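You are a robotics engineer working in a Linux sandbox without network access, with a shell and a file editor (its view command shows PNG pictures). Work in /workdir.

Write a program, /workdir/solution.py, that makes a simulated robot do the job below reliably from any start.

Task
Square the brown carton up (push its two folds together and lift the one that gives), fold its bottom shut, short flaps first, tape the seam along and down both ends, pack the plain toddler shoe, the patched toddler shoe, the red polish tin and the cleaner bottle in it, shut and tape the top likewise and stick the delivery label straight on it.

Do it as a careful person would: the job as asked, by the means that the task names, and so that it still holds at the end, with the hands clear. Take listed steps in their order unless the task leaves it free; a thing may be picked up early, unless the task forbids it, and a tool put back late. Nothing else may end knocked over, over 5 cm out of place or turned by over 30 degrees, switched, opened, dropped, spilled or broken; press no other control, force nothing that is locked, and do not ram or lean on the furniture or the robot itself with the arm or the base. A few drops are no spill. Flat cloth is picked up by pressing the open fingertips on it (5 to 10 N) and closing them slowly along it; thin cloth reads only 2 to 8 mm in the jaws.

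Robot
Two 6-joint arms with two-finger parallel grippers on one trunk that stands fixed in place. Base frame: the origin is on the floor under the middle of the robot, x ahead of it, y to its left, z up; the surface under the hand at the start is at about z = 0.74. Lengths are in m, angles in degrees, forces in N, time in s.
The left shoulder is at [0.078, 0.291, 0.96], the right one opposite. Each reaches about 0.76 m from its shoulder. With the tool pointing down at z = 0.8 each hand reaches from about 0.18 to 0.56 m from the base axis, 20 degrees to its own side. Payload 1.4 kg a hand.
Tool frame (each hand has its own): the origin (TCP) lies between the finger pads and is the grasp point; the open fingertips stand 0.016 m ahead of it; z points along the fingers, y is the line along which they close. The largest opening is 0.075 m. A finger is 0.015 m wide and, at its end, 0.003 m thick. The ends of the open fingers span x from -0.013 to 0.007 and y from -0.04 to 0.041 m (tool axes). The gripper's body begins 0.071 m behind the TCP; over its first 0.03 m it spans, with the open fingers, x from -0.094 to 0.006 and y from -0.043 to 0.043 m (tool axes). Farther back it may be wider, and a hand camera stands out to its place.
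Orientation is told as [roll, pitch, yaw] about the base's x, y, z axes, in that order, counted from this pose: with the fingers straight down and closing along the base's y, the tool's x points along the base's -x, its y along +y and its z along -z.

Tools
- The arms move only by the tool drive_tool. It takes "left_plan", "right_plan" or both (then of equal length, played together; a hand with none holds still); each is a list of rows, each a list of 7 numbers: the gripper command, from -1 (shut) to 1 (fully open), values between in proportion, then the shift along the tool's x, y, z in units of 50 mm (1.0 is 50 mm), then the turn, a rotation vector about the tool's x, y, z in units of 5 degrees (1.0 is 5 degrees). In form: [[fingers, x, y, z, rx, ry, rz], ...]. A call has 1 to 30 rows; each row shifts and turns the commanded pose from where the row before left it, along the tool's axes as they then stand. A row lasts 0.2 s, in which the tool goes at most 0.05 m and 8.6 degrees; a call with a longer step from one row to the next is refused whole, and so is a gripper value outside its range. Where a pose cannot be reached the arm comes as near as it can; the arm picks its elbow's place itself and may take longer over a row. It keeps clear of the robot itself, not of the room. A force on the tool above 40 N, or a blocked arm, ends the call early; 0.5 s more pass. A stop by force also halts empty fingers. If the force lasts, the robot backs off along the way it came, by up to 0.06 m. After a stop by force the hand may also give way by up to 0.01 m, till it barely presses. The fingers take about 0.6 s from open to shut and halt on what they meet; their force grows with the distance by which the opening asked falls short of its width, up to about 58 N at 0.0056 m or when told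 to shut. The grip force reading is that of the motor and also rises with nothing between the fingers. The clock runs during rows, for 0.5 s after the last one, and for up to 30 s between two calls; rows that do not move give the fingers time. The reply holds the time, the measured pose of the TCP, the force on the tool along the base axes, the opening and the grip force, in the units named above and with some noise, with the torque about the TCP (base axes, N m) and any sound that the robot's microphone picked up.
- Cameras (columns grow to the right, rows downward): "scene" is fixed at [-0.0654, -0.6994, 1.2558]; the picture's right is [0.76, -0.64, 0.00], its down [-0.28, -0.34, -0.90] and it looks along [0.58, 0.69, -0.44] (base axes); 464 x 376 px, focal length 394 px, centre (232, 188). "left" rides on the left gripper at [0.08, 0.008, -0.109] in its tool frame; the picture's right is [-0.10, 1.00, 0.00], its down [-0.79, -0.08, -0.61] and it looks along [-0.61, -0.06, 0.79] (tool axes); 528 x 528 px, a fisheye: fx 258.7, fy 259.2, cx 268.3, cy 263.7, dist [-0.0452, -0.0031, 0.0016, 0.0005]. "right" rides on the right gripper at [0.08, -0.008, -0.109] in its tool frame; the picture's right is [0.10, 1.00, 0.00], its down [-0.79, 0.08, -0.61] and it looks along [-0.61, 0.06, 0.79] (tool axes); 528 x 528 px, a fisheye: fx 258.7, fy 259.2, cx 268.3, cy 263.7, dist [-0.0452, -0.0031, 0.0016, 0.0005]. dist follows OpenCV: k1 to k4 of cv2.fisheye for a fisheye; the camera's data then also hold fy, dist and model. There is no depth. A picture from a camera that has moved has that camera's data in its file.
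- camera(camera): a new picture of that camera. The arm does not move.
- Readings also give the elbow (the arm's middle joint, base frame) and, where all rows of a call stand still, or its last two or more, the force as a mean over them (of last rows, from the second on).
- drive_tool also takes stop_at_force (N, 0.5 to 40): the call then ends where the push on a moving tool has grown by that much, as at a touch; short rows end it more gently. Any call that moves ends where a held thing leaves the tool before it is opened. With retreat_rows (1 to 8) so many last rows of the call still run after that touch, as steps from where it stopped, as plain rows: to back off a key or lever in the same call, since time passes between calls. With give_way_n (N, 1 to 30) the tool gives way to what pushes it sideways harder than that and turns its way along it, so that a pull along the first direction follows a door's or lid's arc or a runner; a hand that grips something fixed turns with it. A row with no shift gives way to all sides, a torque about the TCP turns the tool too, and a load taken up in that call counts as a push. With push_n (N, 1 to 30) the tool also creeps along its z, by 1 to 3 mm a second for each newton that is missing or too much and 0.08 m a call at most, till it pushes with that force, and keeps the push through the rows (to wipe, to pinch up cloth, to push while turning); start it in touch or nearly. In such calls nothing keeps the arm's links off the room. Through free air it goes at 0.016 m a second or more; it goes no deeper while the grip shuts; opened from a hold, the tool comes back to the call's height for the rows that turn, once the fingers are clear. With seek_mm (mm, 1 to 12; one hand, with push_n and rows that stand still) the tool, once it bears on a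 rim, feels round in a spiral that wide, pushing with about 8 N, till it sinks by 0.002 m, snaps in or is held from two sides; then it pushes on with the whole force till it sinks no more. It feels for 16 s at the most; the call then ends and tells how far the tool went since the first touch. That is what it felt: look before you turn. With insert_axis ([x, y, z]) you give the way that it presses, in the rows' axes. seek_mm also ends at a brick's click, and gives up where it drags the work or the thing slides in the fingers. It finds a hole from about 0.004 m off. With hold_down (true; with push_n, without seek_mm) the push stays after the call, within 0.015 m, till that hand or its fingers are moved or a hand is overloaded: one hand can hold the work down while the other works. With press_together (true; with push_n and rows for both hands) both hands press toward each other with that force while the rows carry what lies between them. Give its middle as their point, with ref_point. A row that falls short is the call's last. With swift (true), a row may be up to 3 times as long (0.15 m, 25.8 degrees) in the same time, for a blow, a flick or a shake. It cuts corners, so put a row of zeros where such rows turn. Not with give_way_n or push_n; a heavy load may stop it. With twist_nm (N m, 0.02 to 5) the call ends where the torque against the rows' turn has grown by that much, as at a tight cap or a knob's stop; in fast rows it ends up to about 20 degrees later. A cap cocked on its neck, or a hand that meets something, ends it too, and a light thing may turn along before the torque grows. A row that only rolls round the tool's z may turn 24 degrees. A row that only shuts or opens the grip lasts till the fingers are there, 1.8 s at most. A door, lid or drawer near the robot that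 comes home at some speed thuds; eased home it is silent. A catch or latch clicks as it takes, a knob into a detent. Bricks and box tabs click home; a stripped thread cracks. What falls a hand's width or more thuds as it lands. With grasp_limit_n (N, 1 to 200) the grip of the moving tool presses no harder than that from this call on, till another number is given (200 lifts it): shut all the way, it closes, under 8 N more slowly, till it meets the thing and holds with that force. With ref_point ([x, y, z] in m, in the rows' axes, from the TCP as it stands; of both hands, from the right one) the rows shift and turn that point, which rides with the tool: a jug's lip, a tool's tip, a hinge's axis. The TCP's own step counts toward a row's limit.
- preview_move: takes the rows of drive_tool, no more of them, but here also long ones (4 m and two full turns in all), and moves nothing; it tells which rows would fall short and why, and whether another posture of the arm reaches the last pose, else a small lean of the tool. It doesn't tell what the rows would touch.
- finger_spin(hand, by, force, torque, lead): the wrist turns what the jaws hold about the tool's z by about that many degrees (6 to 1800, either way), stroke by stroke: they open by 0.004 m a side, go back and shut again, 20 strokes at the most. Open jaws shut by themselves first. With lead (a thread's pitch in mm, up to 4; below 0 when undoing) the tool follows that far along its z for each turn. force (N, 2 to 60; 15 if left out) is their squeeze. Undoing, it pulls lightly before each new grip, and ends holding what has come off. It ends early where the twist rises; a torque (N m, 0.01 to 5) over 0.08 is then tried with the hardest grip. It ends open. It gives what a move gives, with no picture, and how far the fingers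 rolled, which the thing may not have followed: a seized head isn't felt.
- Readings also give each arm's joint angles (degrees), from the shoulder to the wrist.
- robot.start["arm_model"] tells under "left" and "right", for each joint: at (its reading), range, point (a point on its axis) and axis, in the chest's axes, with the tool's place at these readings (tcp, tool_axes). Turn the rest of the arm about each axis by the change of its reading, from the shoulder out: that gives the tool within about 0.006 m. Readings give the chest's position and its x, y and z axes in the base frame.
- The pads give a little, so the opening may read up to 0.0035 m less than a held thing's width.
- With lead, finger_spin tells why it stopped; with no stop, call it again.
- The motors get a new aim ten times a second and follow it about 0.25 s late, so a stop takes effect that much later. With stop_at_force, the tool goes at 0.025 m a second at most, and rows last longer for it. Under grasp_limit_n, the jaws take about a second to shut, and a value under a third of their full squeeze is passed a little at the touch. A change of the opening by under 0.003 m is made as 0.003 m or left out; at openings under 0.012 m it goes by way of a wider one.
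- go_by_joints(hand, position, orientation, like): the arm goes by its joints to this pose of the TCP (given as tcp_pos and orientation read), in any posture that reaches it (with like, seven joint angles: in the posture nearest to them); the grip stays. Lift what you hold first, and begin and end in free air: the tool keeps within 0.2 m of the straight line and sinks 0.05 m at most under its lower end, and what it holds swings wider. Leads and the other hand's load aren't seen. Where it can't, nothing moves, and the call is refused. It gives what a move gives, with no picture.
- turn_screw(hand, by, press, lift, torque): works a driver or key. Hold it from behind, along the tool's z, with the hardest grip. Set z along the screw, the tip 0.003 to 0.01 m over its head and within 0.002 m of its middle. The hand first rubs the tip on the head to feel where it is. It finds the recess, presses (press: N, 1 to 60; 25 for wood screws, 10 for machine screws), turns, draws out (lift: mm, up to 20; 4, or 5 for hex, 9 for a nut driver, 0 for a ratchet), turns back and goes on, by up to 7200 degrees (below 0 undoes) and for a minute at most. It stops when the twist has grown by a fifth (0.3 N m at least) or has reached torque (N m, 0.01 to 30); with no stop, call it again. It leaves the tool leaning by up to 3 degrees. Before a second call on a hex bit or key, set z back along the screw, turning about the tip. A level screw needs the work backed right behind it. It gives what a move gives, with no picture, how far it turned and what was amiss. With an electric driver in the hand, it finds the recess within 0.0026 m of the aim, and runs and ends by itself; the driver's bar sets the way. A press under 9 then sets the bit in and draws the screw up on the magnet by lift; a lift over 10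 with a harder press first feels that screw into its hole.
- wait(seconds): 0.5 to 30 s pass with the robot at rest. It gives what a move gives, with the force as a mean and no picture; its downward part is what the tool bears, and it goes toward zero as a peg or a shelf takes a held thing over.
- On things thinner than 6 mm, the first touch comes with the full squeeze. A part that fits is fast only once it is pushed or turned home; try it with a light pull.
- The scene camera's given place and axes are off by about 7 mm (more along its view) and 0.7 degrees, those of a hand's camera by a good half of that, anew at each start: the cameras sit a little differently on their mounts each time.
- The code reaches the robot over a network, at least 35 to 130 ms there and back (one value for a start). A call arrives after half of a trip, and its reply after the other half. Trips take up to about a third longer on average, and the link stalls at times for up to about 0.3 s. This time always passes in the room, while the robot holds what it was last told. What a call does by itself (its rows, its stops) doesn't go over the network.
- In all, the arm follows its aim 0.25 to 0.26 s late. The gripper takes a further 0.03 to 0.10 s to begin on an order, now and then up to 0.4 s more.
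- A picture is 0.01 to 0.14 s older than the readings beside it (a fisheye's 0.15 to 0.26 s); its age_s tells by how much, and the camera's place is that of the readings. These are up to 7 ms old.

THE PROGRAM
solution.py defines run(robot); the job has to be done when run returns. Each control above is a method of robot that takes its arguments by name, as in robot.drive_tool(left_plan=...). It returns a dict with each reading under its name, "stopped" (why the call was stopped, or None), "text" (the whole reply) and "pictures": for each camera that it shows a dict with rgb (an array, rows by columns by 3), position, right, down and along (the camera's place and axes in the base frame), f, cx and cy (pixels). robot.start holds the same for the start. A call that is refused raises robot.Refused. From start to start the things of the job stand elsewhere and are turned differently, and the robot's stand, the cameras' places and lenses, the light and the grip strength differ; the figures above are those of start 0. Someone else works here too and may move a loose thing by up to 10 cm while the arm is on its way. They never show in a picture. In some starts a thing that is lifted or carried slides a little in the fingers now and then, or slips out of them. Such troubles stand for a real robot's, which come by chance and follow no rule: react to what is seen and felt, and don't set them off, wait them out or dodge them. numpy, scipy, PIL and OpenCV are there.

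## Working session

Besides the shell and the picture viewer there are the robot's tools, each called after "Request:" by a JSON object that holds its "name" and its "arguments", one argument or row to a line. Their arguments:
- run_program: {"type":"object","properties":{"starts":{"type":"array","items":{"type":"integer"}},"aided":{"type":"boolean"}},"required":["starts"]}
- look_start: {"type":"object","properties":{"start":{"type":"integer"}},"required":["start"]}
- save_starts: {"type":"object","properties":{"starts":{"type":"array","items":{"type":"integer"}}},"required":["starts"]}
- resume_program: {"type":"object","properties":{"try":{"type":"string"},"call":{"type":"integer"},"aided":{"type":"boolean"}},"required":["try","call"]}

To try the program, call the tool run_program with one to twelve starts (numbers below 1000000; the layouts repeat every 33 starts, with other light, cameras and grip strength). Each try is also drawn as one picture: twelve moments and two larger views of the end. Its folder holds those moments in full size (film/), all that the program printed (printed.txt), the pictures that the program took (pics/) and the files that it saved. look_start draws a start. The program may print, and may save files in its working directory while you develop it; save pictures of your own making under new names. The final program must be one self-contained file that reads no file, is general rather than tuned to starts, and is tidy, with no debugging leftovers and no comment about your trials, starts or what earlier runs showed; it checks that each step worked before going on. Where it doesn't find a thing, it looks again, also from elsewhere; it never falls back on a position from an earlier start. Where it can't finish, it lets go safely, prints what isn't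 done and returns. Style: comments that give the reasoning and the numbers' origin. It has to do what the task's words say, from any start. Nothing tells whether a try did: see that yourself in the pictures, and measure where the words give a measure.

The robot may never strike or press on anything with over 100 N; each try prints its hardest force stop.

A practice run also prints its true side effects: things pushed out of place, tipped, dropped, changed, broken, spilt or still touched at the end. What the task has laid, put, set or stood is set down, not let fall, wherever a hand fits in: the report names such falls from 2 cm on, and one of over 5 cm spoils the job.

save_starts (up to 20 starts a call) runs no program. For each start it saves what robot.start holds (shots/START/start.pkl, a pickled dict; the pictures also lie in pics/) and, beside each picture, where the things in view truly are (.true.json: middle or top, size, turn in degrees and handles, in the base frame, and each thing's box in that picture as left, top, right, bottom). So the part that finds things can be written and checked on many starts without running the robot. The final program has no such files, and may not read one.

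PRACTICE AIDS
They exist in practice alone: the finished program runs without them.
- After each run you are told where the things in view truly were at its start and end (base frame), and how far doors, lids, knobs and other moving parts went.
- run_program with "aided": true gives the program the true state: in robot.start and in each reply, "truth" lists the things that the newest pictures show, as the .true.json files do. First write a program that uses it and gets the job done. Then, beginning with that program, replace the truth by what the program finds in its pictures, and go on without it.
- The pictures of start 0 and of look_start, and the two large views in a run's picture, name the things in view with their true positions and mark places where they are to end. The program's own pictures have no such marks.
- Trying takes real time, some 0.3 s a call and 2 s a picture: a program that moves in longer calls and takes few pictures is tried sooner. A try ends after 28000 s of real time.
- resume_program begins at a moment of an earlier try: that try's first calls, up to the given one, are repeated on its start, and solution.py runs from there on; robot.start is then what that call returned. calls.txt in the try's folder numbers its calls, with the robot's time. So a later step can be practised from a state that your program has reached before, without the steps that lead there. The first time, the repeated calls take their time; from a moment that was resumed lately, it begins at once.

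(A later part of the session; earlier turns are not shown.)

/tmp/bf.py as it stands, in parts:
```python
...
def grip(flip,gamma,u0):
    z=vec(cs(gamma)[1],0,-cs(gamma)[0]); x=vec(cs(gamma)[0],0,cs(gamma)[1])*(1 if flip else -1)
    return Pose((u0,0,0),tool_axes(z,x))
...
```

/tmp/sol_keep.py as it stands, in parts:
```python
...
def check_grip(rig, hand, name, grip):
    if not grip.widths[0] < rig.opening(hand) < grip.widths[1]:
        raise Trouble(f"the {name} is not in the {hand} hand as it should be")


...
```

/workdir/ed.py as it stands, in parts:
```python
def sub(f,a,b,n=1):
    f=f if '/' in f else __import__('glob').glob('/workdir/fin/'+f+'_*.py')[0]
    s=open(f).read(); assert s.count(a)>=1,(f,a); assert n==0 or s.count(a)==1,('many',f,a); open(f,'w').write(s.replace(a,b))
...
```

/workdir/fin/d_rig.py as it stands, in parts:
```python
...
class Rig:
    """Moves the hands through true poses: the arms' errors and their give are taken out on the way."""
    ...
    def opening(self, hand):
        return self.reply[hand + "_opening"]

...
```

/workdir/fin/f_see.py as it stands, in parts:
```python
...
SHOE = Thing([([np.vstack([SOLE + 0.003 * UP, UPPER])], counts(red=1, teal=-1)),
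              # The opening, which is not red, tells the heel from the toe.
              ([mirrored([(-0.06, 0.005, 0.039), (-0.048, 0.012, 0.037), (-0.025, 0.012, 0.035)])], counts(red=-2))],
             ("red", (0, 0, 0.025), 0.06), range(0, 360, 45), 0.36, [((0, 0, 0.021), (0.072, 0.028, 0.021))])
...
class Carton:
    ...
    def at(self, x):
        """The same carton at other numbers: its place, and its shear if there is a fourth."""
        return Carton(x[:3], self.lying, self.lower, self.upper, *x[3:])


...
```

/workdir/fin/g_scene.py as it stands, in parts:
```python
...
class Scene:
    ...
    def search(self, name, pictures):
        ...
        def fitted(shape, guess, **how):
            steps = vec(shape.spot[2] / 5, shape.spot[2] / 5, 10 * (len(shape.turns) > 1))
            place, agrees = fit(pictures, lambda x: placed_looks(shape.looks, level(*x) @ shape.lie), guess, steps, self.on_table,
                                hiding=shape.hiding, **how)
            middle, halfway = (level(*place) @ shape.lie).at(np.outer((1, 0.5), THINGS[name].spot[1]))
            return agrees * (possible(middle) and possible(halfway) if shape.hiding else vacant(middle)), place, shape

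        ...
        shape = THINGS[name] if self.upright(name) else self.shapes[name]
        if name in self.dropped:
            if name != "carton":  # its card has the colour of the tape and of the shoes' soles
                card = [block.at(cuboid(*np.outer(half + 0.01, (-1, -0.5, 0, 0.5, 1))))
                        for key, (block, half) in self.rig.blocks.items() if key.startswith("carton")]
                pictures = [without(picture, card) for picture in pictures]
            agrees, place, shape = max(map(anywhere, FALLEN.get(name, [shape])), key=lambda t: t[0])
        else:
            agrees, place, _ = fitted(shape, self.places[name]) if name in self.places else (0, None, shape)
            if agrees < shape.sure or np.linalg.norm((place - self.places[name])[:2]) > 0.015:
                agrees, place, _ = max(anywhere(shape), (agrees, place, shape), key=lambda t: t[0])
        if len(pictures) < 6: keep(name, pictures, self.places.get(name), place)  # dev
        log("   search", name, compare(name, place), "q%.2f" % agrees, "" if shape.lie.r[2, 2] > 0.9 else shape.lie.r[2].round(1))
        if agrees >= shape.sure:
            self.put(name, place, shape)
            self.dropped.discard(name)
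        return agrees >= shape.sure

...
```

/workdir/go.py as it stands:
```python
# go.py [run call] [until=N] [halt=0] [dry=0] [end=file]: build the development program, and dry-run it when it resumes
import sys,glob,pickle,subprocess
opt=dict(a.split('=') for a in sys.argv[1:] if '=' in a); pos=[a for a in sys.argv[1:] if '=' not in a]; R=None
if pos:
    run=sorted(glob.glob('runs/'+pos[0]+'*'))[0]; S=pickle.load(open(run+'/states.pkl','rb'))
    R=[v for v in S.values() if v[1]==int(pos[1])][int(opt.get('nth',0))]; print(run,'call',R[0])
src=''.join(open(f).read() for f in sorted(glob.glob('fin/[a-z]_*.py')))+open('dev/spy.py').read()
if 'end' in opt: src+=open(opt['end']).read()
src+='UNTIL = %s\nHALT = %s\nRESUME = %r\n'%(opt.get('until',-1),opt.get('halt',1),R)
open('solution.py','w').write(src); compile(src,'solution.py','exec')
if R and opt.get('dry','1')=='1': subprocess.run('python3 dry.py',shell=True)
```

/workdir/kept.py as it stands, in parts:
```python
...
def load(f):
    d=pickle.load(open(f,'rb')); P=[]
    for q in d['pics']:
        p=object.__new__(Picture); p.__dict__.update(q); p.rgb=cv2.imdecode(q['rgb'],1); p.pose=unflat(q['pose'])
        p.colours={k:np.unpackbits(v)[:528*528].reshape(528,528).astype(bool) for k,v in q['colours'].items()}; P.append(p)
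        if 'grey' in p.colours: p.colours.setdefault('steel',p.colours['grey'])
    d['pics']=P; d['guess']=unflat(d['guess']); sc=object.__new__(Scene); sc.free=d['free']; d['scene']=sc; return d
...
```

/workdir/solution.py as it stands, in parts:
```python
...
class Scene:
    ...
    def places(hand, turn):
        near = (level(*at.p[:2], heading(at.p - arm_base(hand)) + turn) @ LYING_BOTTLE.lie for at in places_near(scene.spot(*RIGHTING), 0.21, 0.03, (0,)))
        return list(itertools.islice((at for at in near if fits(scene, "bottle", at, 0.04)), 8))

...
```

View /workdir/v/m1.png

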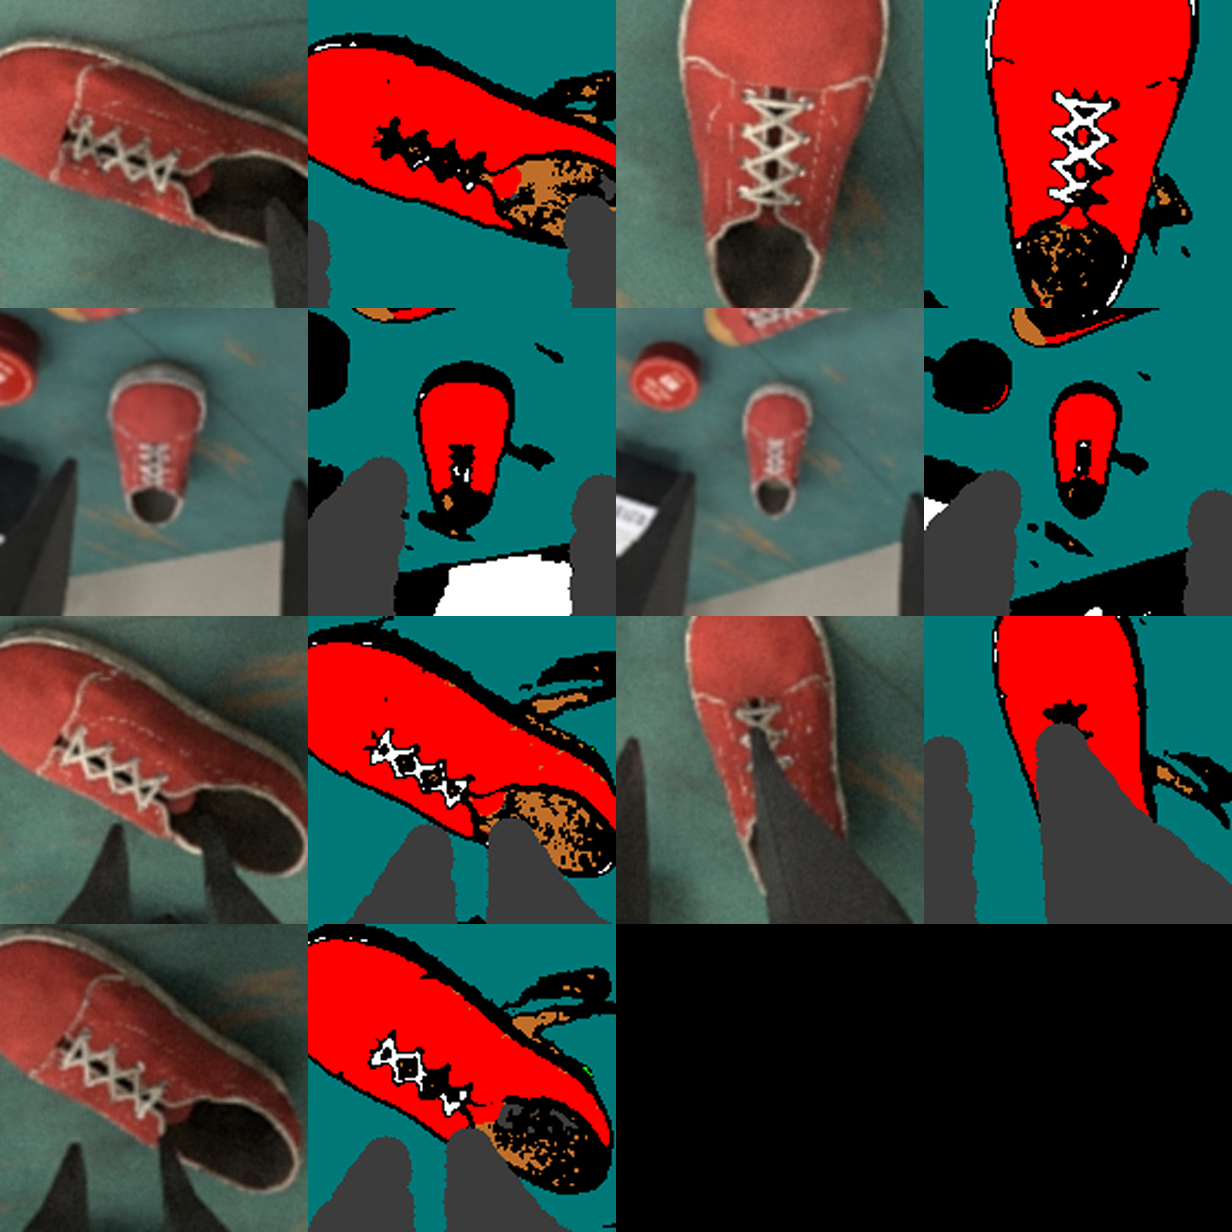

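```bash
cd /workdir; sed -n 1,22p fin/i_carton.py; grep -n "check_grip" fin/*.py | cut -c1-160; grep -n -i "TROUBLE" runs/150_start327/log.txt | head -3; n=$(grep -n -i "^TROUBLE" runs/150_start327/log.txt | head -1 | cut -d: -f1); sed -n "$((n-14)),$((n+10))p" runs/150_start327/log.txt | cut -c1-260
```

```text
# Where the work is done: x, y and turn, and how far from the table's edge and right end it has to be at least. These
# places lie where both arms reach; they were found by a search over the arms' joint ranges.
SQUARING = (0.425, -0.285, -93, 0.07, 0.51)
FIRST_STAND = (0.385, -0.18, 108, 0.10)
SEALING = (0.42, -0.11, None, 0.11)
TIPPING = (0.30, -0.15, 88, 0.02)
PACKING = (0.39, -0.29, 98, 0.10)
RELAY = (0.42, -0.06, 45, 0.06)
RIGHTING = (0.4, 0.08, 0, 0.08)  # of goods that have fallen over
GUN_REST = (0.32, -0.66, 25)
# In the flat carton's frame: its left fold, the crease at which the lower short wall begins, and its right fold.
LEFT_FOLD, LOWER_CREASE, RIGHT_FOLD = vec(-0.205, 0, 0), vec(0.035, 0, 0), vec(0.205, 0, 0)
TIP_EDGE = FINGERTIP + vec(0, 0.003, 0)  # of the shut right fingers, on their left side


def sliding(start, end):
    return [start.toward(end, share) for share in np.linspace(0, 1, 6)]


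def fold_axes(lean, ahead):
fin/h_goods.py:110:    check_grip(rig, hand, name, grip)
fin/h_goods.py:114:    check_grip(rig, hand, name, grip)
fin/h_goods.py:126:def check_grip(rig, hand, name, grip):
fin/h_goods.py:141:    check_grip(rig, hand, name, grip)
fin/h_goods.py:316:    check_grip(rig, "right", name, grip)
600:TROUBLE  a move was stopped: stopped in row 1 (right hand): the held thing left the tool; the commanded pose is now the measured one | _play < move < travel < pack
653:TROUBLE  the bottle is not to be seen | locate < known < pack
703:TROUBLE  the bottle is not to be seen | locate < known < pack
#503 R[382,-77,917] F[-3,-2,0] o68 e[0,0,1]
#505 cam right 
   search bottle 0.419 -0.062 15 off 3 2 0 q0.96 
   best grip the bottle  1
#506 R[382,-78,916] F[-4,-2,-1] o75 e[-1,0,0]
#507 R[407,-70,868] F[-6,-4,0] o75 e[-2,0,0]
#508 R[408,-70,867] F[-6,-3,0] o75 e[-3,-1,0]
#510 cam right babf=90 frbf=90 lebf=90 lew=92 ribf=90
   search bottle 0.420 -0.062 15 off 4 2 0 q1.05 
#511 R[408,-70,807] F[-6,-3,1] o75 e[-3,-1,0]
#512 R[409,-69,806] F[2,1,1] o36 e[-2,-1,-1]
   MOVED cleaner bottle [-22. -12.   3.] tilt 23
#513 R[408,-70,849] F[3,2,-1] o33 e[-3,-1,-3]
#514 R[410,-70,854] F[0,-1,0] o12 e[-46,214,-175] !heard: thud !stopped in row 1 (right hand): the held thing left the tool; the commanded pose is now the measured one
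TROUBLE  a move was stopped: stopped in row 1 (right hand): the held thing left the tool; the commanded pose is now the measured one | _play < move < travel < pack
#515 cam scene babf=90 lebf=90 lew=92 ribf=90
#516 cam left 
#517 cam right 
#518 L[370,298,1176] F[0,0,0] o75 e[0,0,0]
#519 R[408,-71,853] F[3,2,0] o0 e[-1,-1,-1]
#520 R[409,-71,853] F[-3,-1,0] o20 e[-1,-1,-1]
#521 R[408,-72,881] F[0,0,-1] o20 e[-1,-1,-2]
#522
#523 R[358,-358,1176] F[2,0,2] o20 e[-3,-2,1]
#524 R[311,-293,994] F[3,-1,2] o20 e[-1,-3,1]
```

```bash
cd /workdir; grep -H "^TROUBLE" runs/1[1-5]*_start*/log.txt | grep -i -E "held thing|not in the (left|right) hand" | awk -F: '{print $1}' | uniq -c | wc -l; for f in runs/{114,117,119,126,137,143,150}_start*/log.txt; do grep -H "^TROUBLE" $f | grep -i -E "held thing|not in the (left|right) hand" | head -3 | sed -e 's/runs.//' -e 's/.log.txt:TROUBLE//' -e 's/a move was stopped: stopped in//' -e 's/the commanded pose is now the measured one//' | cut -c1-190; done
```

```text
23
114_start34  row 4 (left hand): the held thing left the tool;  | _play < move < take < carry < put_goods_aside
114_start43  row 4 (right hand): the held thing left the tool;  | _play < move < take < pack
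114_start43  row 13 (right hand): the held thing left the tool;  | _play < move < travel < pack
117_start75   row 6 (left hand): the held thing left the tool;  | _play < move < travel < set_down < carry < pack
117_start75   row 4 (right hand): the held thing left the tool;  | _play < move < take < pack
117_start85   row 4 (right hand): the held thing left the tool;  | _play < move < take < pack
117_start85   row 4 (right hand): the held thing left the tool;  | _play < move < take < tape
126_start1008   row 8 (right hand): the held thing left the tool;  | _play < move < travel < set_down < carry < put_gun_back
126_start1026   row 4 (right hand): the held thing left the tool;  | _play < move < take < pack
126_start1026   row 9 (left hand): the held thing left the tool;  | _play < move < travel < set_down < carry < pack
126_start1030   row 4 (right hand): the held thing left the tool;  | _play < move < travel < pack
126_start1065   row 4 (right hand): the held thing left the tool;  | _play < move < take < pack
126_start1094   row 4 (left hand): the held thing left the tool;  | _play < move < take < carry < pack
126_start1095   row 4 (left hand): the held thing left the tool;  | _play < move < take < carry < pack
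126_start112   row 25 (left hand): the held thing left the tool;  | _play < move < travel < set_down < carry < put_goods_aside
126_start112   row 5 (left hand): the held thing left the tool;  | _play < move < travel < set_down < carry < pack
126_start112   row 7 (right hand): the held thing left the tool;  | _play < move < travel < pack
137_start201   row 4 (right hand): the held thing left the tool;  | _play < move < take < pack
137_start202   row 4 (left hand): the held thing left the tool;  | _play < move < take < carry < bring < pack
137_start203   row 7 (right hand): the held thing left the tool;  | _play < move < travel < pack
143_start214   row 6 (right hand): the held thing left the tool;  | _play < move < travel < pack
143_start214   row 27 (right hand): the held thing left the tool;  | _play < move < travel < tape
143_start218   row 20 (right hand): the held thing left the tool;  | _play < move < travel < set_down < put_gun_down < put_gun_aside
150_start327   row 1 (right hand): the held thing left the tool;  | _play < move < travel < pack
150_start346   row 5 (left hand): the held thing left the tool;  | _play < move < travel < set_down < carry < bring < pack
150_start351   row 5 (left hand): the held thing left the tool;  | _play < move < travel < set_down < carry < bring < pack
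150_start351  the plain shoe is not in the left hand as it should be | check_grip < take < take_for < carry < bring < pack
150_start351  the plain shoe is not in the left hand as it should be | check_grip < take < take_for < carry < bring < pack
```

```bash
cd /workdir; for f in runs/1[0-5]*_start*/log.txt; do awk -v f=$f '/^#[0-9]+ [LR]\[/{last=$0} /search bottle/{if(flag){print f, "|", pos, "|", $0; flag=0} prev=$0} /^TROUBLE.*held thing/{ if (lastsearch ~ /bottle/) {flag=1; pos=substr(last,1,30)} } /search /{lastsearch=$0}' $f; done | sed 's/runs.//; s/.log.txt//' | cut -c1-170; grep -h "edge" runs/150_start*/log.txt | cut -c1-80 | sort | uniq -c | head -20
```

```text
117_start85 | #426 R[418,-55,850] F[-6,-4,0] |    search bottle 0.422 -0.061 0 q0.83 
126_start112 | #124 L[510,286,828] F[-1,0,0]  |    search bottle 0.630 0.183 280 q0.56 [1. 0. 0.]
137_start201 | #517 R[406,-67,848] F[0,0,0] o |    search bottle 0.406 -0.054 0 off 2 6 0 q0.86 
143_start214 | #514 R[479,-116,977] F[0,0,0]  |    search bottle 0.432 -0.153 330 off 16 -38 0 tilt 90 q0.97 [1. 0. 0.]
150_start327 | #514 R[410,-70,854] F[0,-1,0]  |    search bottle None q0.00 
      1    edge 0.155 ends [-0.78   0.475]
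      1    edge 0.1897 0.0094
      1    edge 0.1897 0.0097
      1    edge 0.1912 0.0108
      1    edge 0.195 0.0094
      1    edge 0.1951 0.0109
      1    edge 0.1955 0.0082
      1    edge 0.1968 0.0095
      1    edge 0.197 0.0082
      1    edge 0.197 0.009
      1    edge 0.197 0.0091
      1    edge 0.1976 0.0084
      1    edge 0.1976 0.0093
      1    edge 0.1977 0.0077
      1    edge 0.1977 0.0104
      1    edge 0.1983 0.0085
      1    edge 0.1984 0.0103
      1    edge 0.1996 0.0095
      1    edge 0.1998 0.0076
      1    edge 0.25 ends [-0.825  0.42 ]
```

```bash
cd /workdir; cat fin/d_rig.py
```

```text
def give_under(hand, q, point, force):
    """Degrees by which each joint yields to a force on a point (tool frame) of the hand."""
    if not force.any():
        return np.zeros(6)
    here = tool_pose(hand, q).at(point)
    levers = [(tool_pose(hand, q + 0.01 * step).at(point) - here) / math.radians(0.01) for step in np.eye(6)]
    return np.degrees(np.array(levers) @ force / JOINT_STIFFNESS)


def find_way(start, end, free):
    """Joint postures from start to end with free straight legs between them: two random trees, then short cuts."""
    if free(start, end):
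        return [start, end]
    chance = np.random.default_rng(0)
    trees = [[[start]], [[end]]]  # each branch is the way from its root
    for turn in range(600):
        mine, theirs = trees[turn % 2], trees[1 - turn % 2]
        shares = chance.dirichlet((1, 1, 1))
        aim = shares @ [start, end, RAISED] + chance.normal(size=6) * (5 + turn / 15)
        aim = np.clip(aim, JOINT_LO + vec(6, 6, 30, 6, 6, 6), JOINT_HI - 6)
        branch = min(mine, key=lambda way: np.abs((way[-1] - aim) * SWEEP).sum())
        aim = branch[-1] + (aim - branch[-1]) * chance.uniform(0.2, 1)
        if not free(branch[-1], aim):
            continue
        mine.append(branch + [aim])
        for facing in sorted(theirs, key=lambda way: np.abs((way[-1] - aim) * SWEEP).sum())[:2]:
            if free(aim, facing[-1]):
                way = (mine[-1] + facing[::-1])[::-1 if turn % 2 else 1]
                short = [0]
                while short[-1] < len(way) - 1:
                    short.append(next(i for i in range(len(way) - 1, short[-1], -1)
                                      if i == short[-1] + 1 or free(way[short[-1]], way[i])))
                return [way[i] for i in short]
    return None


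OTHER = {"left": "right", "right": "left"}
SWEEP = np.radians(vec(0.55, 0.55, 0.45, 0.28, 0.2, 0.12))  # m that the hand goes, at most, for a degree of each joint
RAISED = vec(0, 0, 60, 60, 90, 0)  # a posture with the hand high over the table
JOINT_STIFFNESS = vec(300, 1000, 1000, 13, 16, 11)  # N m / rad: torque readings over the joints' lag
PARKED = {"left": tool_pose("left", vec(0, -10, 75, 70, 90, 0)),  # out of the other hand's way and of its pictures
          "right": tool_pose("right", vec(-10, -10, 75, 70, 90, 0))}
# A fingertip's middle and its corners: at the foot of the ramp, and at the end of the straight edge.
FINGERTIP, RAMP_END, EDGE_END = vec(-0.004, 0, 0.016), vec(-0.008, 0, 0.016), vec(0.001, 0, 0.016)

# What a hand holds, in the tool frame: its shape, its weight in N and middle, and the point that it pushes with.
Load = collections.namedtuple("Load", "balls weight middle point", defaults=(np.zeros((0, 4)), 0.0, FINGERTIP, FINGERTIP))
NO_LOAD = Load()


class Rig:
    """Moves the hands through true poses: the arms' errors and their give are taken out on the way."""

    def __init__(self, robot):
        self.robot, self.reply = robot, robot.start
        self.aim = {h: self.read_pose(h) for h in HANDS}  # what the controller was last told, as it reads it
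        self.arms = {h: Arm(h, self.aim[h].inverse() @ Picture(robot.start["pictures"][h]).pose) for h in HANDS}
        self.goal = {h: self.pose(h) for h in HANDS}
        self.adrift = {h: False for h in HANDS}
        self.trim = {h: np.zeros(6) for h in HANDS}
        self.grip = {h: 1.0 for h in HANDS}
        self.load = {h: NO_LOAD for h in HANDS}
        self.heard = []
        self.blocks = {"table": (Pose((0.5, 0, TABLE_Z - 0.1)), vec(2, 2, 0.1)),  # what travel keeps clear of
                       "stand": (Pose((-0.04, 0, 0.765)), vec(0.203, 0.465, 0.1)),  # as the controller keeps clear of it
                       "trunk": (Pose((-0.1, 0, 1.15)), vec(0.1, 0.08, 0.3)),
                       **{h + " shoulder": (Pose(arm_base(h)), vec(0.06, 0.06, 0.07)) for h in HANDS}}

    def read_pose(self, hand):
        return Pose(self.reply[hand + "_tcp_pos"], from_rpy(self.reply[hand + "_orientation"]))

    def joints(self, hand):
        """The joint readings; the pose reading has more digits, so it is used where it can be."""
        q = joints_for(hand, self.read_pose(hand))
        return np.delete(self.reply[hand + "_joint angles"], 2) if q is None else q

    def pose(self, hand):
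        """Where the hand truly is."""
        return self.arms[hand].pose(self.joints(hand))

    def opening(self, hand):
        return self.reply[hand + "_opening"]

    def wait(self, seconds):
        self.reply = self.robot.wait(seconds=seconds)

    def picture(self, hand):
        self.wait(0.5)  # a picture is up to 0.26 s old, and the hand has to be at rest by then
        picture = Picture(self.robot.camera(camera=hand)["pictures"][hand])
        picture.pose = self.pose(hand) @ self.arms[hand].mount
        return picture

    def _command(self, hand, goal):
        q, load = self.arms[hand].readings(goal), self.load[hand]
        if q is not None:
            q = q + self.trim[hand] + give_under(hand, q, load.middle, load.weight * UP) + give_under(hand, q, load.point, goal.push)
        if q is None or max(np.max(JOINT_LO - q), np.max(q - JOINT_HI)) > 8:
            raise Trouble(f"the {hand} hand cannot reach {np.round(goal.p, 3)}")
        # A few degrees beyond a wrist stop: keep the TCP's place and give up that much of the turn.
        place, low, high = tool_pose(hand, q).p, JOINT_LO + 0.3, JOINT_HI - 0.3
        for _ in range(6):
            if np.all((low <= q) & (q <= high)):
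                break
            near = joints_for(hand, Pose(place, tool_pose(hand, np.clip(q, low, high)).r))
            q = q if near is None else near
        return tool_pose(hand, np.clip(q, low, high))

    def move(self, speed=0.15, spin=35.0, rest=0, **named):
        """Drives one hand or both through lists of poses, in step; other names go to drive_tool."""
        paths = {h: named.pop(h) for h in HANDS if h in named}
        paths = {h: [self.goal[h]] + ([p] if isinstance(p, Pose) else list(p)) for h, p in paths.items()}
        legs = max(len(p) for p in paths.values()) - 1
        for path in paths.values():
            path += [path[-1]] * (legs + 1 - len(path))
        seconds = [max(max(np.linalg.norm(p[i + 1].p - p[i].p) / speed,
                           np.linalg.norm(turn_between(p[i].r, p[i + 1].r)) / spin,
                           np.linalg.norm(p[i + 1].push - p[i].push) / 10.0) for p in paths.values()) + 1e-6
                   for i in range(legs)]
        clock = np.concatenate([[0], np.cumsum(seconds)])
        places = np.interp(np.linspace(0, clock[-1], int(clock[-1] / 0.2) + 2)[1:], clock, np.arange(legs + 1))
        legs_at = np.minimum(places.astype(int), legs - 1)
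        aims = {h: [self._command(h, path[i].toward(path[i + 1], s - i)) for i, s in zip(legs_at, places)]
                for h, path in paths.items()}
        for h, path in paths.items():
            aims[h] += [aims[h][-1]] * rest
            self.goal[h] = path[-1]
        self._play(aims, named)

    def _play(self, aims, options):
        """Sends the aims as rows. Any stop is trouble."""
        rows = {h: [] for h in aims}
        for i in range(len(next(iter(aims.values())))):
            # A row may go 50 mm and 8.6 degrees; longer ones are split, for both hands alike.
            pairs = {h: (steps[i - 1] if i else self.aim[h], steps[i]) for h, steps in aims.items()}
            parts = 1 + int(max(max(np.linalg.norm(b.p - a.p) / 0.049, np.linalg.norm(turn_between(a.r, b.r)) / 8.4)
                                for a, b in pairs.values()))
            for h, (a, b) in pairs.items():
                rows[h] += [a.toward(b, (k + 1) / parts) for k in range(parts)]
        for first in range(0, len(next(iter(rows.values()))), 30):
            plans = {}
            for h, steps in rows.items():
                plans[h + "_plan"] = []
                for step in steps[first:first + 30]:
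                    was = self.aim[h]
                    plans[h + "_plan"].append([self.grip[h], *(was.local(step.p) / 0.05).tolist(),
                                               *(turn_between(was.r, step.r) / 5).tolist()])
                    self.aim[h] = step
            self.reply = self.robot.drive_tool(**plans, **options)
            self.heard += re.findall(r"\b(rip|snap)\b", self.reply["text"])
            why = self.reply["stopped"] or ("a row fell short" if "short" in self.reply["text"] else None)
            if why:
                # The controller has taken about the places that both hands got to as their new aims.
                self.aim = {h: self.read_pose(h) for h in HANDS}
                self.goal = {h: self.pose(h) for h in HANDS}
                self.adrift = {h: True for h in HANDS}
                if "robot's body" in self.reply["text"]:
                    self.blocks["stand"][1][:] += 0.01
                raise Trouble(f"a move was stopped: {why}")

    def balls(self, hand, pose=None, opening=None):
        opening = (self.grip[hand] + 1) * 0.0375 if opening is None else opening
        return balls_at(hand, joints_for(hand, pose or self.goal[hand]), opening, self.load[hand].balls)

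    def room(self, balls, *but):
        """The least gap between the balls and the known things, but for those whose names begin so."""
        return min(gap_to_block(balls, *block) for name, block in self.blocks.items() if not name.startswith(but))

    def ease(self, hand, poses, opening, *but):
        """1 where the empty hand has 12 degrees to its joint stops and 15 mm of room in all these poses; 0 for none."""
        ease = min(1, margin(hand, *poses) / 12)
        for pose in poses:
            if ease > 0:  # the arm's own errors may take up that margin; 4 degrees beyond a stop are borne
                ease = min(ease, (joint_margin(self.arms[hand].readings(pose)) + 4) / 12)
            if ease > 0:
                balls = hand_balls(hand, pose, opening)
                ease = min(ease, self.room(balls, "table", *but) / 0.015, gap_to_block(balls, *self.blocks["table"]) / 0.002)
        return ease

    def travel(self, hand, goal, speed=0.21):
        """Free travel by the joints, round the known things and the other arm."""
        self.anchor(hand)
        other, opening = self.balls(OTHER[hand]), (self.grip[hand] + 1) * 0.0375

        def gaps(q):
            balls = balls_at(hand, q, opening, self.load[hand].balls)
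            return balls[0, :3], vec(gap_between(balls, other), *(gap_to_block(balls, *b) for b in self.blocks.values()))

        def clear(q):
            # Near either end less room will do, but it has to grow with the distance from there.
            tip, have = gaps(q)
            need = [gap - 0.003 + 0.3 * np.linalg.norm(tip - place) for place, gap in at_ends]
            return np.all(have >= np.minimum(room, np.min(need, axis=0)))

        def free(a, b):
            shares = np.linspace(0, 1, 2 + int(np.abs((b - a) * SWEEP).sum() / 0.02))[1:]
            return all(clear(a + (b - a) * k) for k in shares[np.argsort(abs(shares - 0.5))])

        self.trim[hand] = np.zeros(6)
        ends = [joints_for(hand, pose) for pose in (self.goal[hand], goal)]
        if ends[0] is None or ends[1] is None:
            raise Trouble(f"the {hand} hand cannot reach {np.round(goal.p, 3)}")
        at_ends = [gaps(q) for q in ends]
        for room in (0.03, 0.018):
            way = find_way(*ends, free)
            if way:
                break
        else:
            raise Trouble(f"the {hand} hand finds no free way to {np.round(goal.p, 3)}")
        poses = [tool_pose(hand, a + (b - a) * k) for a, b in zip(way, way[1:])
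                 for k in np.linspace(0, 1, 2 + int(np.abs(b - a).max() / 5))[1:]]
        self.move(speed=speed, spin=speed * 180, **{hand: poses})

    def approach(self, left, right):
        """Brings both hands in, one after the other."""
        self.park("left")
        self.travel("right", right)
        self.travel("left", left)

    def park(self, *hands):
        for h in hands:
            if np.linalg.norm(self.goal[h].p - PARKED[h].p) > 0.01:
                self.travel(h, PARKED[h])

    def anchor(self, hand):
        """In free air, after a stop: make the controller's aim known again, for rows only tell steps from it."""
        if self.adrift[hand]:
            read = self.read_pose(hand)
            self.reply = self.robot.go_by_joints(hand=hand, position=read.p.tolist(), orientation=to_rpy(read.r).tolist())
            self.aim[hand], self.goal[hand], self.adrift[hand] = read, self.pose(hand), False

    def settle(self, *hands):
        """In free air: lead the joints by what friction and sag have left them short of the goal."""
        for h in hands:
            miss = self.arms[h].readings(self.goal[h]) - self.joints(h)
            self.trim[h] = np.clip(self.trim[h] + 0.8 * miss, -4, 4)
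        self.move(**{h: self.goal[h] for h in hands})

    def fingers(self, rows=3, force=200, **openings):
        """Sets the openings (in m; 0 shuts) of one hand or both, and the most that they squeeze with."""
        for h, opening in openings.items():
            self.grip[h] = float(np.clip(opening / 0.0375 - 1, -1, 1))
        self._play({h: [self.aim[h]] * rows for h in openings}, {"grasp_limit_n": force})
```

```bash
cd /workdir; cat dry.py; cat dryall.sh; cat ed.py; sed -n 22,130p fin/i_carton.py
```

```text
# dry run of solution.py against an ideal robot, with the perception taken out: dry.py [state files or run dirs]
import pickle,sys,os,glob,time,numpy as np
src=open('/workdir/solution.py').read(); start0=pickle.load(open('/workdir/shots/0/start.pkl','rb'))
for m in ("the carton has slipped from between the hands","the fingertips have slipped off a fold","the fold has not risen with the fingers","the strip of tape is not whole","the carton does not stand firm against the roller","the long flaps have not gone down"): src=src.replace('raise Trouble("%s")'%m,'pass')
src=src.replace('if not rips():','if 0:').replace('if up < lid - 0.006:','if beyond > 0:')
def one(R,tag,full=True):
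    os.makedirs('/tmp/dry/'+tag,exist_ok=True); os.chdir('/tmp/dry/'+tag); t0=time.time()
    ns={}; exec(compile(src,'/workdir/solution.py','exec'),ns); g=type('G',(),{})(); g.__dict__=ns
    if R: ns['RESUME']=R
    ns['DRY']=ns['HALT']=True; ns['print']=lambda *a,**k: (print(*a,**k) if k else None); ns.pop('dev_end',None)
    old=g.unflat(pickle.loads(g.zlib.decompress(ns['RESUME'][2])))
    class Fake:
        class Refused(Exception): pass
        def __init__(s): s.r=dict(start0,text='',stopped=None,truth=None); s.P=dict(old.rig.aim); s.show(); s.start=s.r
        def show(s):
            for h in g.HANDS: s.r[h+'_tcp_pos']=s.P[h].p; s.r[h+'_orientation']=g.to_rpy(s.P[h].r)
            return s.r
        def camera(s,**k): return s.r
        def wait(s,**k): return s.r
        def go_by_joints(s,**k): return s.r
        def drive_tool(s,**k):
            s.r=dict(s.r)
            for h in g.HANDS:
                for row in k.get(h+'_plan',[]):
                    row=np.array(row); assert np.linalg.norm(row[1:4])<=1 and np.linalg.norm(row[4:])<=8.6/5,row
                    s.P[h]=s.P[h]@g.Pose(row[1:4]*0.05,g.Rotation.from_rotvec(np.radians(row[4:]*5)).as_matrix()); s.r[h+'_opening']=(row[0]+1)*0.0375
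            return s.show()
    g.Scene.look=lambda s,h: None; g.Scene.search=lambda s,n,p: s.put(n,s.places[n],s.shapes[n]) or s.dropped.discard(n) or True; g.Scene.fit_carton=lambda s,p,c,*a,**k: (c,1.0)
    ns['seen_in_carton']=lambda *a: True; ns['check_gun']=lambda s: g.GUN_WORK; ns['check_grip']=ns['check_flap']=lambda *a: None; ns['feel_table']=lambda *a: 0.0
    exec(open('/workdir/dev/drypatch.py').read(),ns)
    cmd=g.Rig._command; over={}
    def command(s,h,goal):
        q=s.arms[h].readings(goal)
        if q is not None:
            o=max(np.max(g.JOINT_LO-q),np.max(q-g.JOINT_HI))
            if o>0: k=list(ns['STATES'].values())[-1][1]; over[k,h[0]]=max(over.get((k,h[0]),0),round(o,1))
        return cmd(s,h,goal)
    g.Rig._command=command
    play=g.Rig._play; near={}
    def _play(s,aims,o):
        r=play(s,aims,o); gap=g.gap_between(*[s.balls(h) for h in g.HANDS])
        if gap<0.012: k=list(ns['STATES'].values())[-1][1]; near[k]=min(near.get(k,99),round(1000*gap))
        return r
    g.Rig._play=_play
    try: g.run(Fake())
    except Exception: import traceback; traceback.print_exc(limit=-3)
    L=open('log.txt').read().split('\n'); step='';low=[]
    for l in L:
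        if l.startswith('=='): step=l.split()[1]
        if l.startswith('   best') and float(l.split()[-1])<0.5: low.append(step+':'+l[8:])
        if l.startswith('TROUBLE'): low.append(step+':'+l)
    print(tag,'dry to step',step,'%.0fs'%(time.time()-t0),'over',' '.join('%d%s:%g'%(*k,v) for k,v in over.items()),'near',near,'|'.join(low),flush=True)
if __name__=='__main__':
    if len(sys.argv)==1: one(None,'resume')
    for f in sys.argv[1:]:
        f=os.path.join('/workdir',f); S=pickle.load(open(f if f.endswith('.pkl') else f+'/states.pkl','rb'))
        one([v for v in S.values() if v[1]==1][0],os.path.basename(f).replace('.pkl',''))
#!/bin/bash
cd /workdir; ls ${@:-st/*.pkl} | xargs -P2 -n1 python3 dry.py | sort -n | cut -c1-230
def sub(f,a,b,n=1):
    f=f if '/' in f else __import__('glob').glob('/workdir/fin/'+f+'_*.py')[0]
    s=open(f).read(); assert s.count(a)>=1,(f,a); assert n==0 or s.count(a)==1,('many',f,a); open(f,'w').write(s.replace(a,b))
def cut(f,a,b,new):
    """replace from the start of a up to (not including) b"""
    f=f if '/' in f else __import__('glob').glob('/workdir/fin/'+f+'_*.py')[0]
    s=open(f).read(); assert s.count(a)==1,(f,a,s.count(a)); i=s.index(a); j=s.index(b,i+1) if b else len(s); open(f,'w').write(s[:i]+new+s[j:])
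def fold_axes(lean, ahead):
    """In the flat carton's frame: the back of the shut fingers toward a fold, pointing to the right by `lean`."""
    return rot(vec(0, 1, 0), -lean) @ leaning(90, ahead)


def backstop(flat, ahead, out=0.0, up=0.0, lean=35):
    """The left fingertips on the table at the left fold; they lean away, so that the rising wall has room."""
    return flat @ tipped(LEFT_FOLD + vec(-out, 0, up + 0.0017), fold_axes(lean, ahead))


def backstop_lean(scene, flat, *but):
    return best((0, 10, 20, -10, 30), lambda k: scene.rig.ease("left", [backstop(flat, k, 0.014, up) for up in (0.004, 0.06)], 0, "carton", *but),
                "reach the left fold")


def work_room(scene):
    """The room that the carton's squaring and sealing take, as balls."""
    flat = scene.spot(*SQUARING)
    poses = [backstop(flat, backstop_lean(scene, flat, "gun", *GOODS), 0.014, up) for up in (0, 0.06)]
    blocks = [(at @ Pose((0, 0, 0.007)), vec(0.207, 0.141, 0.007)) for at in sliding(level(*scene.places["carton"]), flat)[1:]]
    blocks += [(flat @ Pose(LEFT_FOLD, rot(vec(0, 1, 0), -135)) @ Pose((0.085, 0, 0)), vec(0.085, 0.141, 0.012)),  # the over-folded wall
               (flat @ Pose(RIGHT_FOLD + vec(0.03, 0, 0.05)), vec(0.025, 0.07, 0.05))]  # the right fingers
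    blocks += [(scene.spot(*spot) @ Pose((0, 0, 0.02)), vec(0.14, 0.105, 0.02)) for spot in (FIRST_STAND, SEALING, PACKING)]
    return np.vstack([hand_balls("left", pose, 0) for pose in poses] + [block_balls(*block) for block in blocks])


def in_the_way(name, at, room, gap):
    return min(gap_to_block(room, *block) for block in bulk_blocks(THINGS[name], at)) < gap


def edgewise(at):
    return abs(at.r[2, 2]) < 0.9


def toppling(scene, at):
    """The ease with which the hand can tilt a gun that stands on edge, and its poses. Toward the plate is tried first."""
    rig, blocks = scene.rig, bulk_blocks(GUN, at)
    holds = {1: at.at(ROLL) + 0.036 * UP, 2: at.at((0.233, -0.034, 0.028))}  # on these blocks: its roll and its nose

    def tilting(way, part, lean, end):
        foot = level(*at.at(ROLL)[:2], 0).p + 0.027 * way
        pinch = tipped(holds[part], leaning(heading(at.r[:, 0]) + end, lean), PAD)
        poses = [Pose(foot, rot(cross(UP, way), angle)) @ Pose(-foot) @ pinch for angle in (0, 18, 36, 55)]
        return [pinch.shifted(-0.06 * pinch.r[:, 2]), *poses, poses[-1].shifted(-0.06 * poses[-1].r[:, 2])]

    def merit(how):
        (way, part, *_), poses = how, tilting(*how)
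        ease = rig.ease("right", poses, 0.075, "gun") / 0.6
        if ease > 0:
            balls = np.vstack([hand_balls("right", pose, 0.075) for pose in poses[:2]])
            ease = min(ease, *(gap_to_block(balls, *block) / 0.01 for i, block in enumerate(blocks) if i != part),
                       *(1 + 50 * rig.room(bulk_balls(GUN, at.shifted(by * way)), "table", "gun") for by in (0.04, 0.08)))
        return ease

    ease, how = easiest(itertools.product((-at.r[:, 2], at.r[:, 2]), holds, (0, 20, 35, 48, 60, 72, -20, -35, -48), (0, 180)), merit)
    return ease, how and tilting(*how)


def topple_gun(scene, at):
    """A push only slides a gun that stands on edge. So the jaws tilt it by 55 degrees, from where it sinks on to its side."""
    rig, poses = scene.rig, toppling(scene, at)[1]
    rig.fingers(right=0.075)
    rig.travel("right", poses[0])
    rig.settle("right")
    rig.move(speed=0.04, rest=1, right=poses[1])
    rig.fingers(rows=6, force=30, right=0)
    rig.move(speed=0.04, spin=20, right=poses[2:-1])
    rig.fingers(rows=4, right=0.075)
    rig.move(speed=0.04, right=poses[-1])


def drag_gun(scene, at):
    """Draws the gun, under fingertips that press on its roll with 12 N, to the nearest place where the hand can take it."""
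    rig, top = scene.rig, at.at(ROLL) + 0.055 * UP if edgewise(at) else at.at((0.125, 0.015, 0.029)) + 0.029 * UP

    def merit(by):
        room = [rig.room(bulk_balls(GUN, at.shifted(share * by)), "table", "gun") for share in (0, 0.33, 0.67, 1)]
        return (min(room) >= min(room[0], 0.01) and room[-1] > 0.02 and scene.on_table(drum(*(at.at(ROLL) + by)[:2], 0.05, (0,))).all()
                and gun_ease(scene, at.shifted(by)))

    def stroke(lean, swing):
        start, push = tipped(top, leaning(heading(top - arm_base("right")) + swing, lean), EDGE_END), 6 * unit(by) - 12 * UP
        return [start.shifted(0.04 * UP), start, start.pressing(-12 * UP), start.shifted(0.2 * by).pressing(push),
                start.shifted(by).pressing(push), start.shifted(by), start.shifted(by + 0.04 * UP)]

    by = best((to.p - TABLE_Z * UP for to in places_near(level(0, 0, 0), 0.24, 0.03, (0,)) if to.p[:2].any()), merit, "draw the gun near")
    poses = stroke(*best(itertools.product((33, 25, 40, 46), (0, 30, -30)), lambda how: rig.ease("right", stroke(*how), 0, "gun"), "reach the gun"))
    rig.fingers(right=0)
    rig.travel("right", poses[0])
    rig.settle("right")
    rig.move(speed=0.04, right=poses[1:])


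def raised(at, angle):
    """The gun with its handle lifted, so that it stands on its nose at an angle."""
    nose = min(at.at(cuboid((0.2475,), (0,), (0.004, 0.054))), key=lambda corner: corner[2])
    turn = rot(cross(UP, at.r[:, 0]), angle + math.degrees(math.asin(at.r[2, 0])))
    return Pose((*nose[:2], TABLE_Z), turn) @ Pose(-nose) @ at if angle else at


def raising(scene, at, ramps=(0, 180), highs=(15, 30, 0, 45, -15)):
    """The ease with which the hand can raise the gun to 60 degrees, and how: its poses, the way that its ramp faces,
    and by how much it points toward the nose at the top."""
    def arc(ramp, high, low):
        return [tipped(raised(at, angle).at((-0.01, 0, 0.024)),
                       leaning(heading(at.r[:, 0]) + ramp, (low + (high - low) * angle / 60) * cs(ramp)[0]), PAD) for angle in (0, 15, 30, 45, 60)]

    def merit(way):
        return scene.rig.ease("right", [way[-1].shifted(0.02 * UP), way[2], way[0], clear_of(way[0])], 0.06, "gun") / 0.6
```

```bash
cd /workdir; cp -r fin fin_150; python3 - <<'EOF'
from ed import *
sub('g','''            agrees, place, _ = fitted(shape, self.places[name]) if name in self.places else (0, None, shape)
''','''            turns = (0, 180) if shape is SHOE else (0,)  # from far off, a heel may have passed for a toe
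            agrees, place, _ = max((fitted(shape, self.places[name] + (0, 0, turn)) for turn in turns if name in self.places),
                                   key=lambda t: t[0], default=(0, None, shape))
''')
sub('h','''def check_grip(rig, hand, name, grip):
    if not grip.widths[0] < rig.opening(hand) < grip.widths[1]:
''','''def check_grip(scene, hand, name, grip):
    if not grip.widths[0] < scene.rig.opening(hand) < grip.widths[1]:
        scene.dropped.add(name)  # even a grip that only missed may have knocked it over
''')
sub('h','check_grip(rig, ','check_grip(scene, ',0)
sub('i','RELAY = (0.42, -0.06, 45, 0.06)','RELAY = (0.42, -0.06, 45, 0.13)  # a bottle that slips there rolls about a hand\'s width')
sub('/workdir/dry.py','''        return cmd(s,h,goal)
''','''        if len(s.load[h].balls):
            k=list(ns['STATES'].values())[-1][1]; e=round(1000*(goal.at(s.load[h].middle)[0]-ns['SPY'].scene.edge))
            if e<50: out[k]=min(out.get(k,99),e)
        return cmd(s,h,goal)
''')
sub('/workdir/dry.py',"cmd=g.Rig._command; over={}","cmd=g.Rig._command; over={}; out={}")
sub('/workdir/dry.py',"'near',near,","'out',out,")
EOF
grep -n "def put_goods_aside" -A32 fin/i_carton.py; ls st | head -50; python3 go.py halt=0
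```

```text
212:def put_goods_aside(scene):
213-    scene.rig.park("right")
214-    for name in GOODS:
215-        at = scene.known(name, "left")
216-        if in_the_way(name, at, scene.room, 0.012):
217-            turns = range(-90, 91, 30) if "shoe" in name else (0,)
218-            places = (to for to in places_near(level(*scene.places[name]), 0.4, 0.025, turns) if math.dist(to.p[:2], arm_base("left")[:2]) < 0.56
219-                      and fits(scene, name, to, 0.03) and not in_the_way(name, to, scene.room, 0.025))
220-            bring(scene, name, list(itertools.islice(places, 40)))
221-    scene.rig.park(*HANDS)
222-
223-
224-def slide_flat(scene):
225-    """Drags the flat carton to its place under both hands' fingertips; only the pads' corners have any friction."""
226-    rig, to = scene.rig, scene.spot(*SQUARING)
227-    for leans in ((33, 25, 40, 48), (33, 25, 40, 48), (25, 33, 40, 48), (20, 28, 40, 48)):  # from about 45 on, the pads lift off
228-        flat = scene.locate("carton", "right")
229-        if np.linalg.norm(flat.p - to.p) < 0.015 and abs(heading(to.r.T @ flat.r[:, 0])) < 5:
230-            return
231-        way = sliding(flat, to)
232-
233-        def finger(h, at, up=0.0, push=vec(0, 0, 0), how=None):
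234-            lean, swing = how or hold[h]
235-            place = at.at((-0.155, 0, 0.009 + up) if h == "left" else (0.12, 0, 0.011 + up))
236-            return tipped(place, leaning(heading(place - arm_base(h)) - SIDE[h] * swing, lean), EDGE_END).pressing(push)
237-
238-        def merit(h, how):
239-            # Steep fingers that point the way they go would wedge themselves against the friction of 0.4.
240-            along = finger(h, flat, how=how).r[:, 2]
241-            free = math.sqrt(1 - along[2] ** 2) + 0.4 * along[2] * unit(along * vec(1, 1, 0)) @ ahead[h]
242-            return min(free / 0.4, rig.ease(h, [finger(h, at, how=how) for at in way], 0, "carton"))
243-
244-        ahead = {h: unit(finger(h, to, how=(0, 0)).p - finger(h, flat, how=(0, 0)).p) for h in HANDS}
0.pkl
1.pkl
10.pkl
11.pkl
12.pkl
13.pkl
14.pkl
15.pkl
16.pkl
17.pkl
18.pkl
19.pkl
2.pkl
21.pkl
3.pkl
31.pkl
4.pkl
5.pkl
6.pkl
7.pkl
8.pkl
9.pkl
```

```bash
cd /workdir; python3 - <<'EOF'
from ed import *
sub('i',"# a bottle that slips there rolls about a hand's width","# well inside the edge, for a bottle that slips there rolls")
EOF
python3 go.py halt=0; ./dryall.sh
```

```text
0 dry to step 23 19s over 23r:11.6 out {2: 33, 10: 14, 11: 48, 23: 14} 23:TROUBLE  the right hand cannot reach [0.254 0.091 0.862] | _command < _command < command < move < roll < tape
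1 dry to step 28 20s over 23r:8.8 out {2: 26, 10: 3, 11: 39, 15: 45, 23: 3, 24: 41} 
2 dry to step 23 16s over 23r:11.7 out {} 23:TROUBLE  the right hand cannot reach [0.254 0.091 0.858] | _command < _command < command < move < roll < tape
3 dry to step 28 19s over 4r:2.3 23r:9.3 out {10: 47, 23: 47} 
4 dry to step 28 23s over 4r:1.2 23r:8.8 out {} 
5 dry to step 23 22s over 23r:12.1 out {} 23:TROUBLE  the right hand cannot reach [0.254 0.09  0.873] | _command < _command < command < move < roll < tape
6 dry to step 28 17s over 23r:9.2 out {10: 2, 11: 38, 23: 2, 24: 41} 
7 dry to step 28 19s over 23r:9.3 out {} 
8 dry to step 28 17s over 23r:7.3 out {10: -45, 11: -9, 15: 33, 23: -45, 24: -7} 
9 dry to step 23 15s over 4r:0.1 23r:10.8 out {10: 18, 23: 18} 23:TROUBLE  the right hand cannot reach [0.28  0.061 0.888] | _command < _command < command < move < roll < tape
10 dry to step 28 20s over 23r:7.2 out {15: 35} 
11 dry to step 28 21s over 23r:7.1 out {10: 11, 11: 45, 23: 11, 24: 48} 16:carry the tin  0.4
12 dry to step 11 13s over  out {} 11:TROUBLE  the right hand finds no free way to [ 0.354 -0.691  0.809] | travel < set_down < put_gun_down < put_gun_aside
13 dry to step 28 21s over 23r:9.8 out {} 
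14 dry to step 28 19s over 4r:0.1 23r:8.6 out {10: 7, 11: 43, 23: 7, 24: 45} 
15 dry to step 23 16s over 23r:10.5 out {10: -51, 11: -19, 23: -51} 23:TROUBLE  the right hand cannot reach [0.281 0.085 0.868] | _command < _command < command < move < roll < tape
16 dry to step 28 16s over 23r:10.2 out {10: -44, 11: -9, 23: -44, 24: -7} 
17 dry to step 23 16s over 23r:12.4 out {10: 30, 15: 10, 23: 30} 23:TROUBLE  the right hand cannot reach [0.253 0.092 0.868] | _command < _command < command < move < roll < tape
18 dry to step 23 15s over 23r:12.2 out {} 23:TROUBLE  the right hand cannot reach [0.255 0.09  0.857] | _command < _command < command < move < roll < tape
19 dry to step 23 27s over 23r:11 out {} 23:TROUBLE  the right hand cannot reach [0.28  0.061 0.888] | _command < _command < command < move < roll < tape
21 dry to step 28 18s over 23r:10.3 out {10: -33, 11: 3, 14: 32, 23: -33, 24: 5} 
31 dry to step 23 17s over 23r:12.6 out {} 23:TROUBLE  the right hand cannot reach [0.254 0.091 0.858] | _command < _command < command < move < roll < tape
```

```bash
cd /workdir; python3 go.py halt=0; python3 -c "import ast;ast.parse(open('solution.py').read())"
```

```text
(no output)
```

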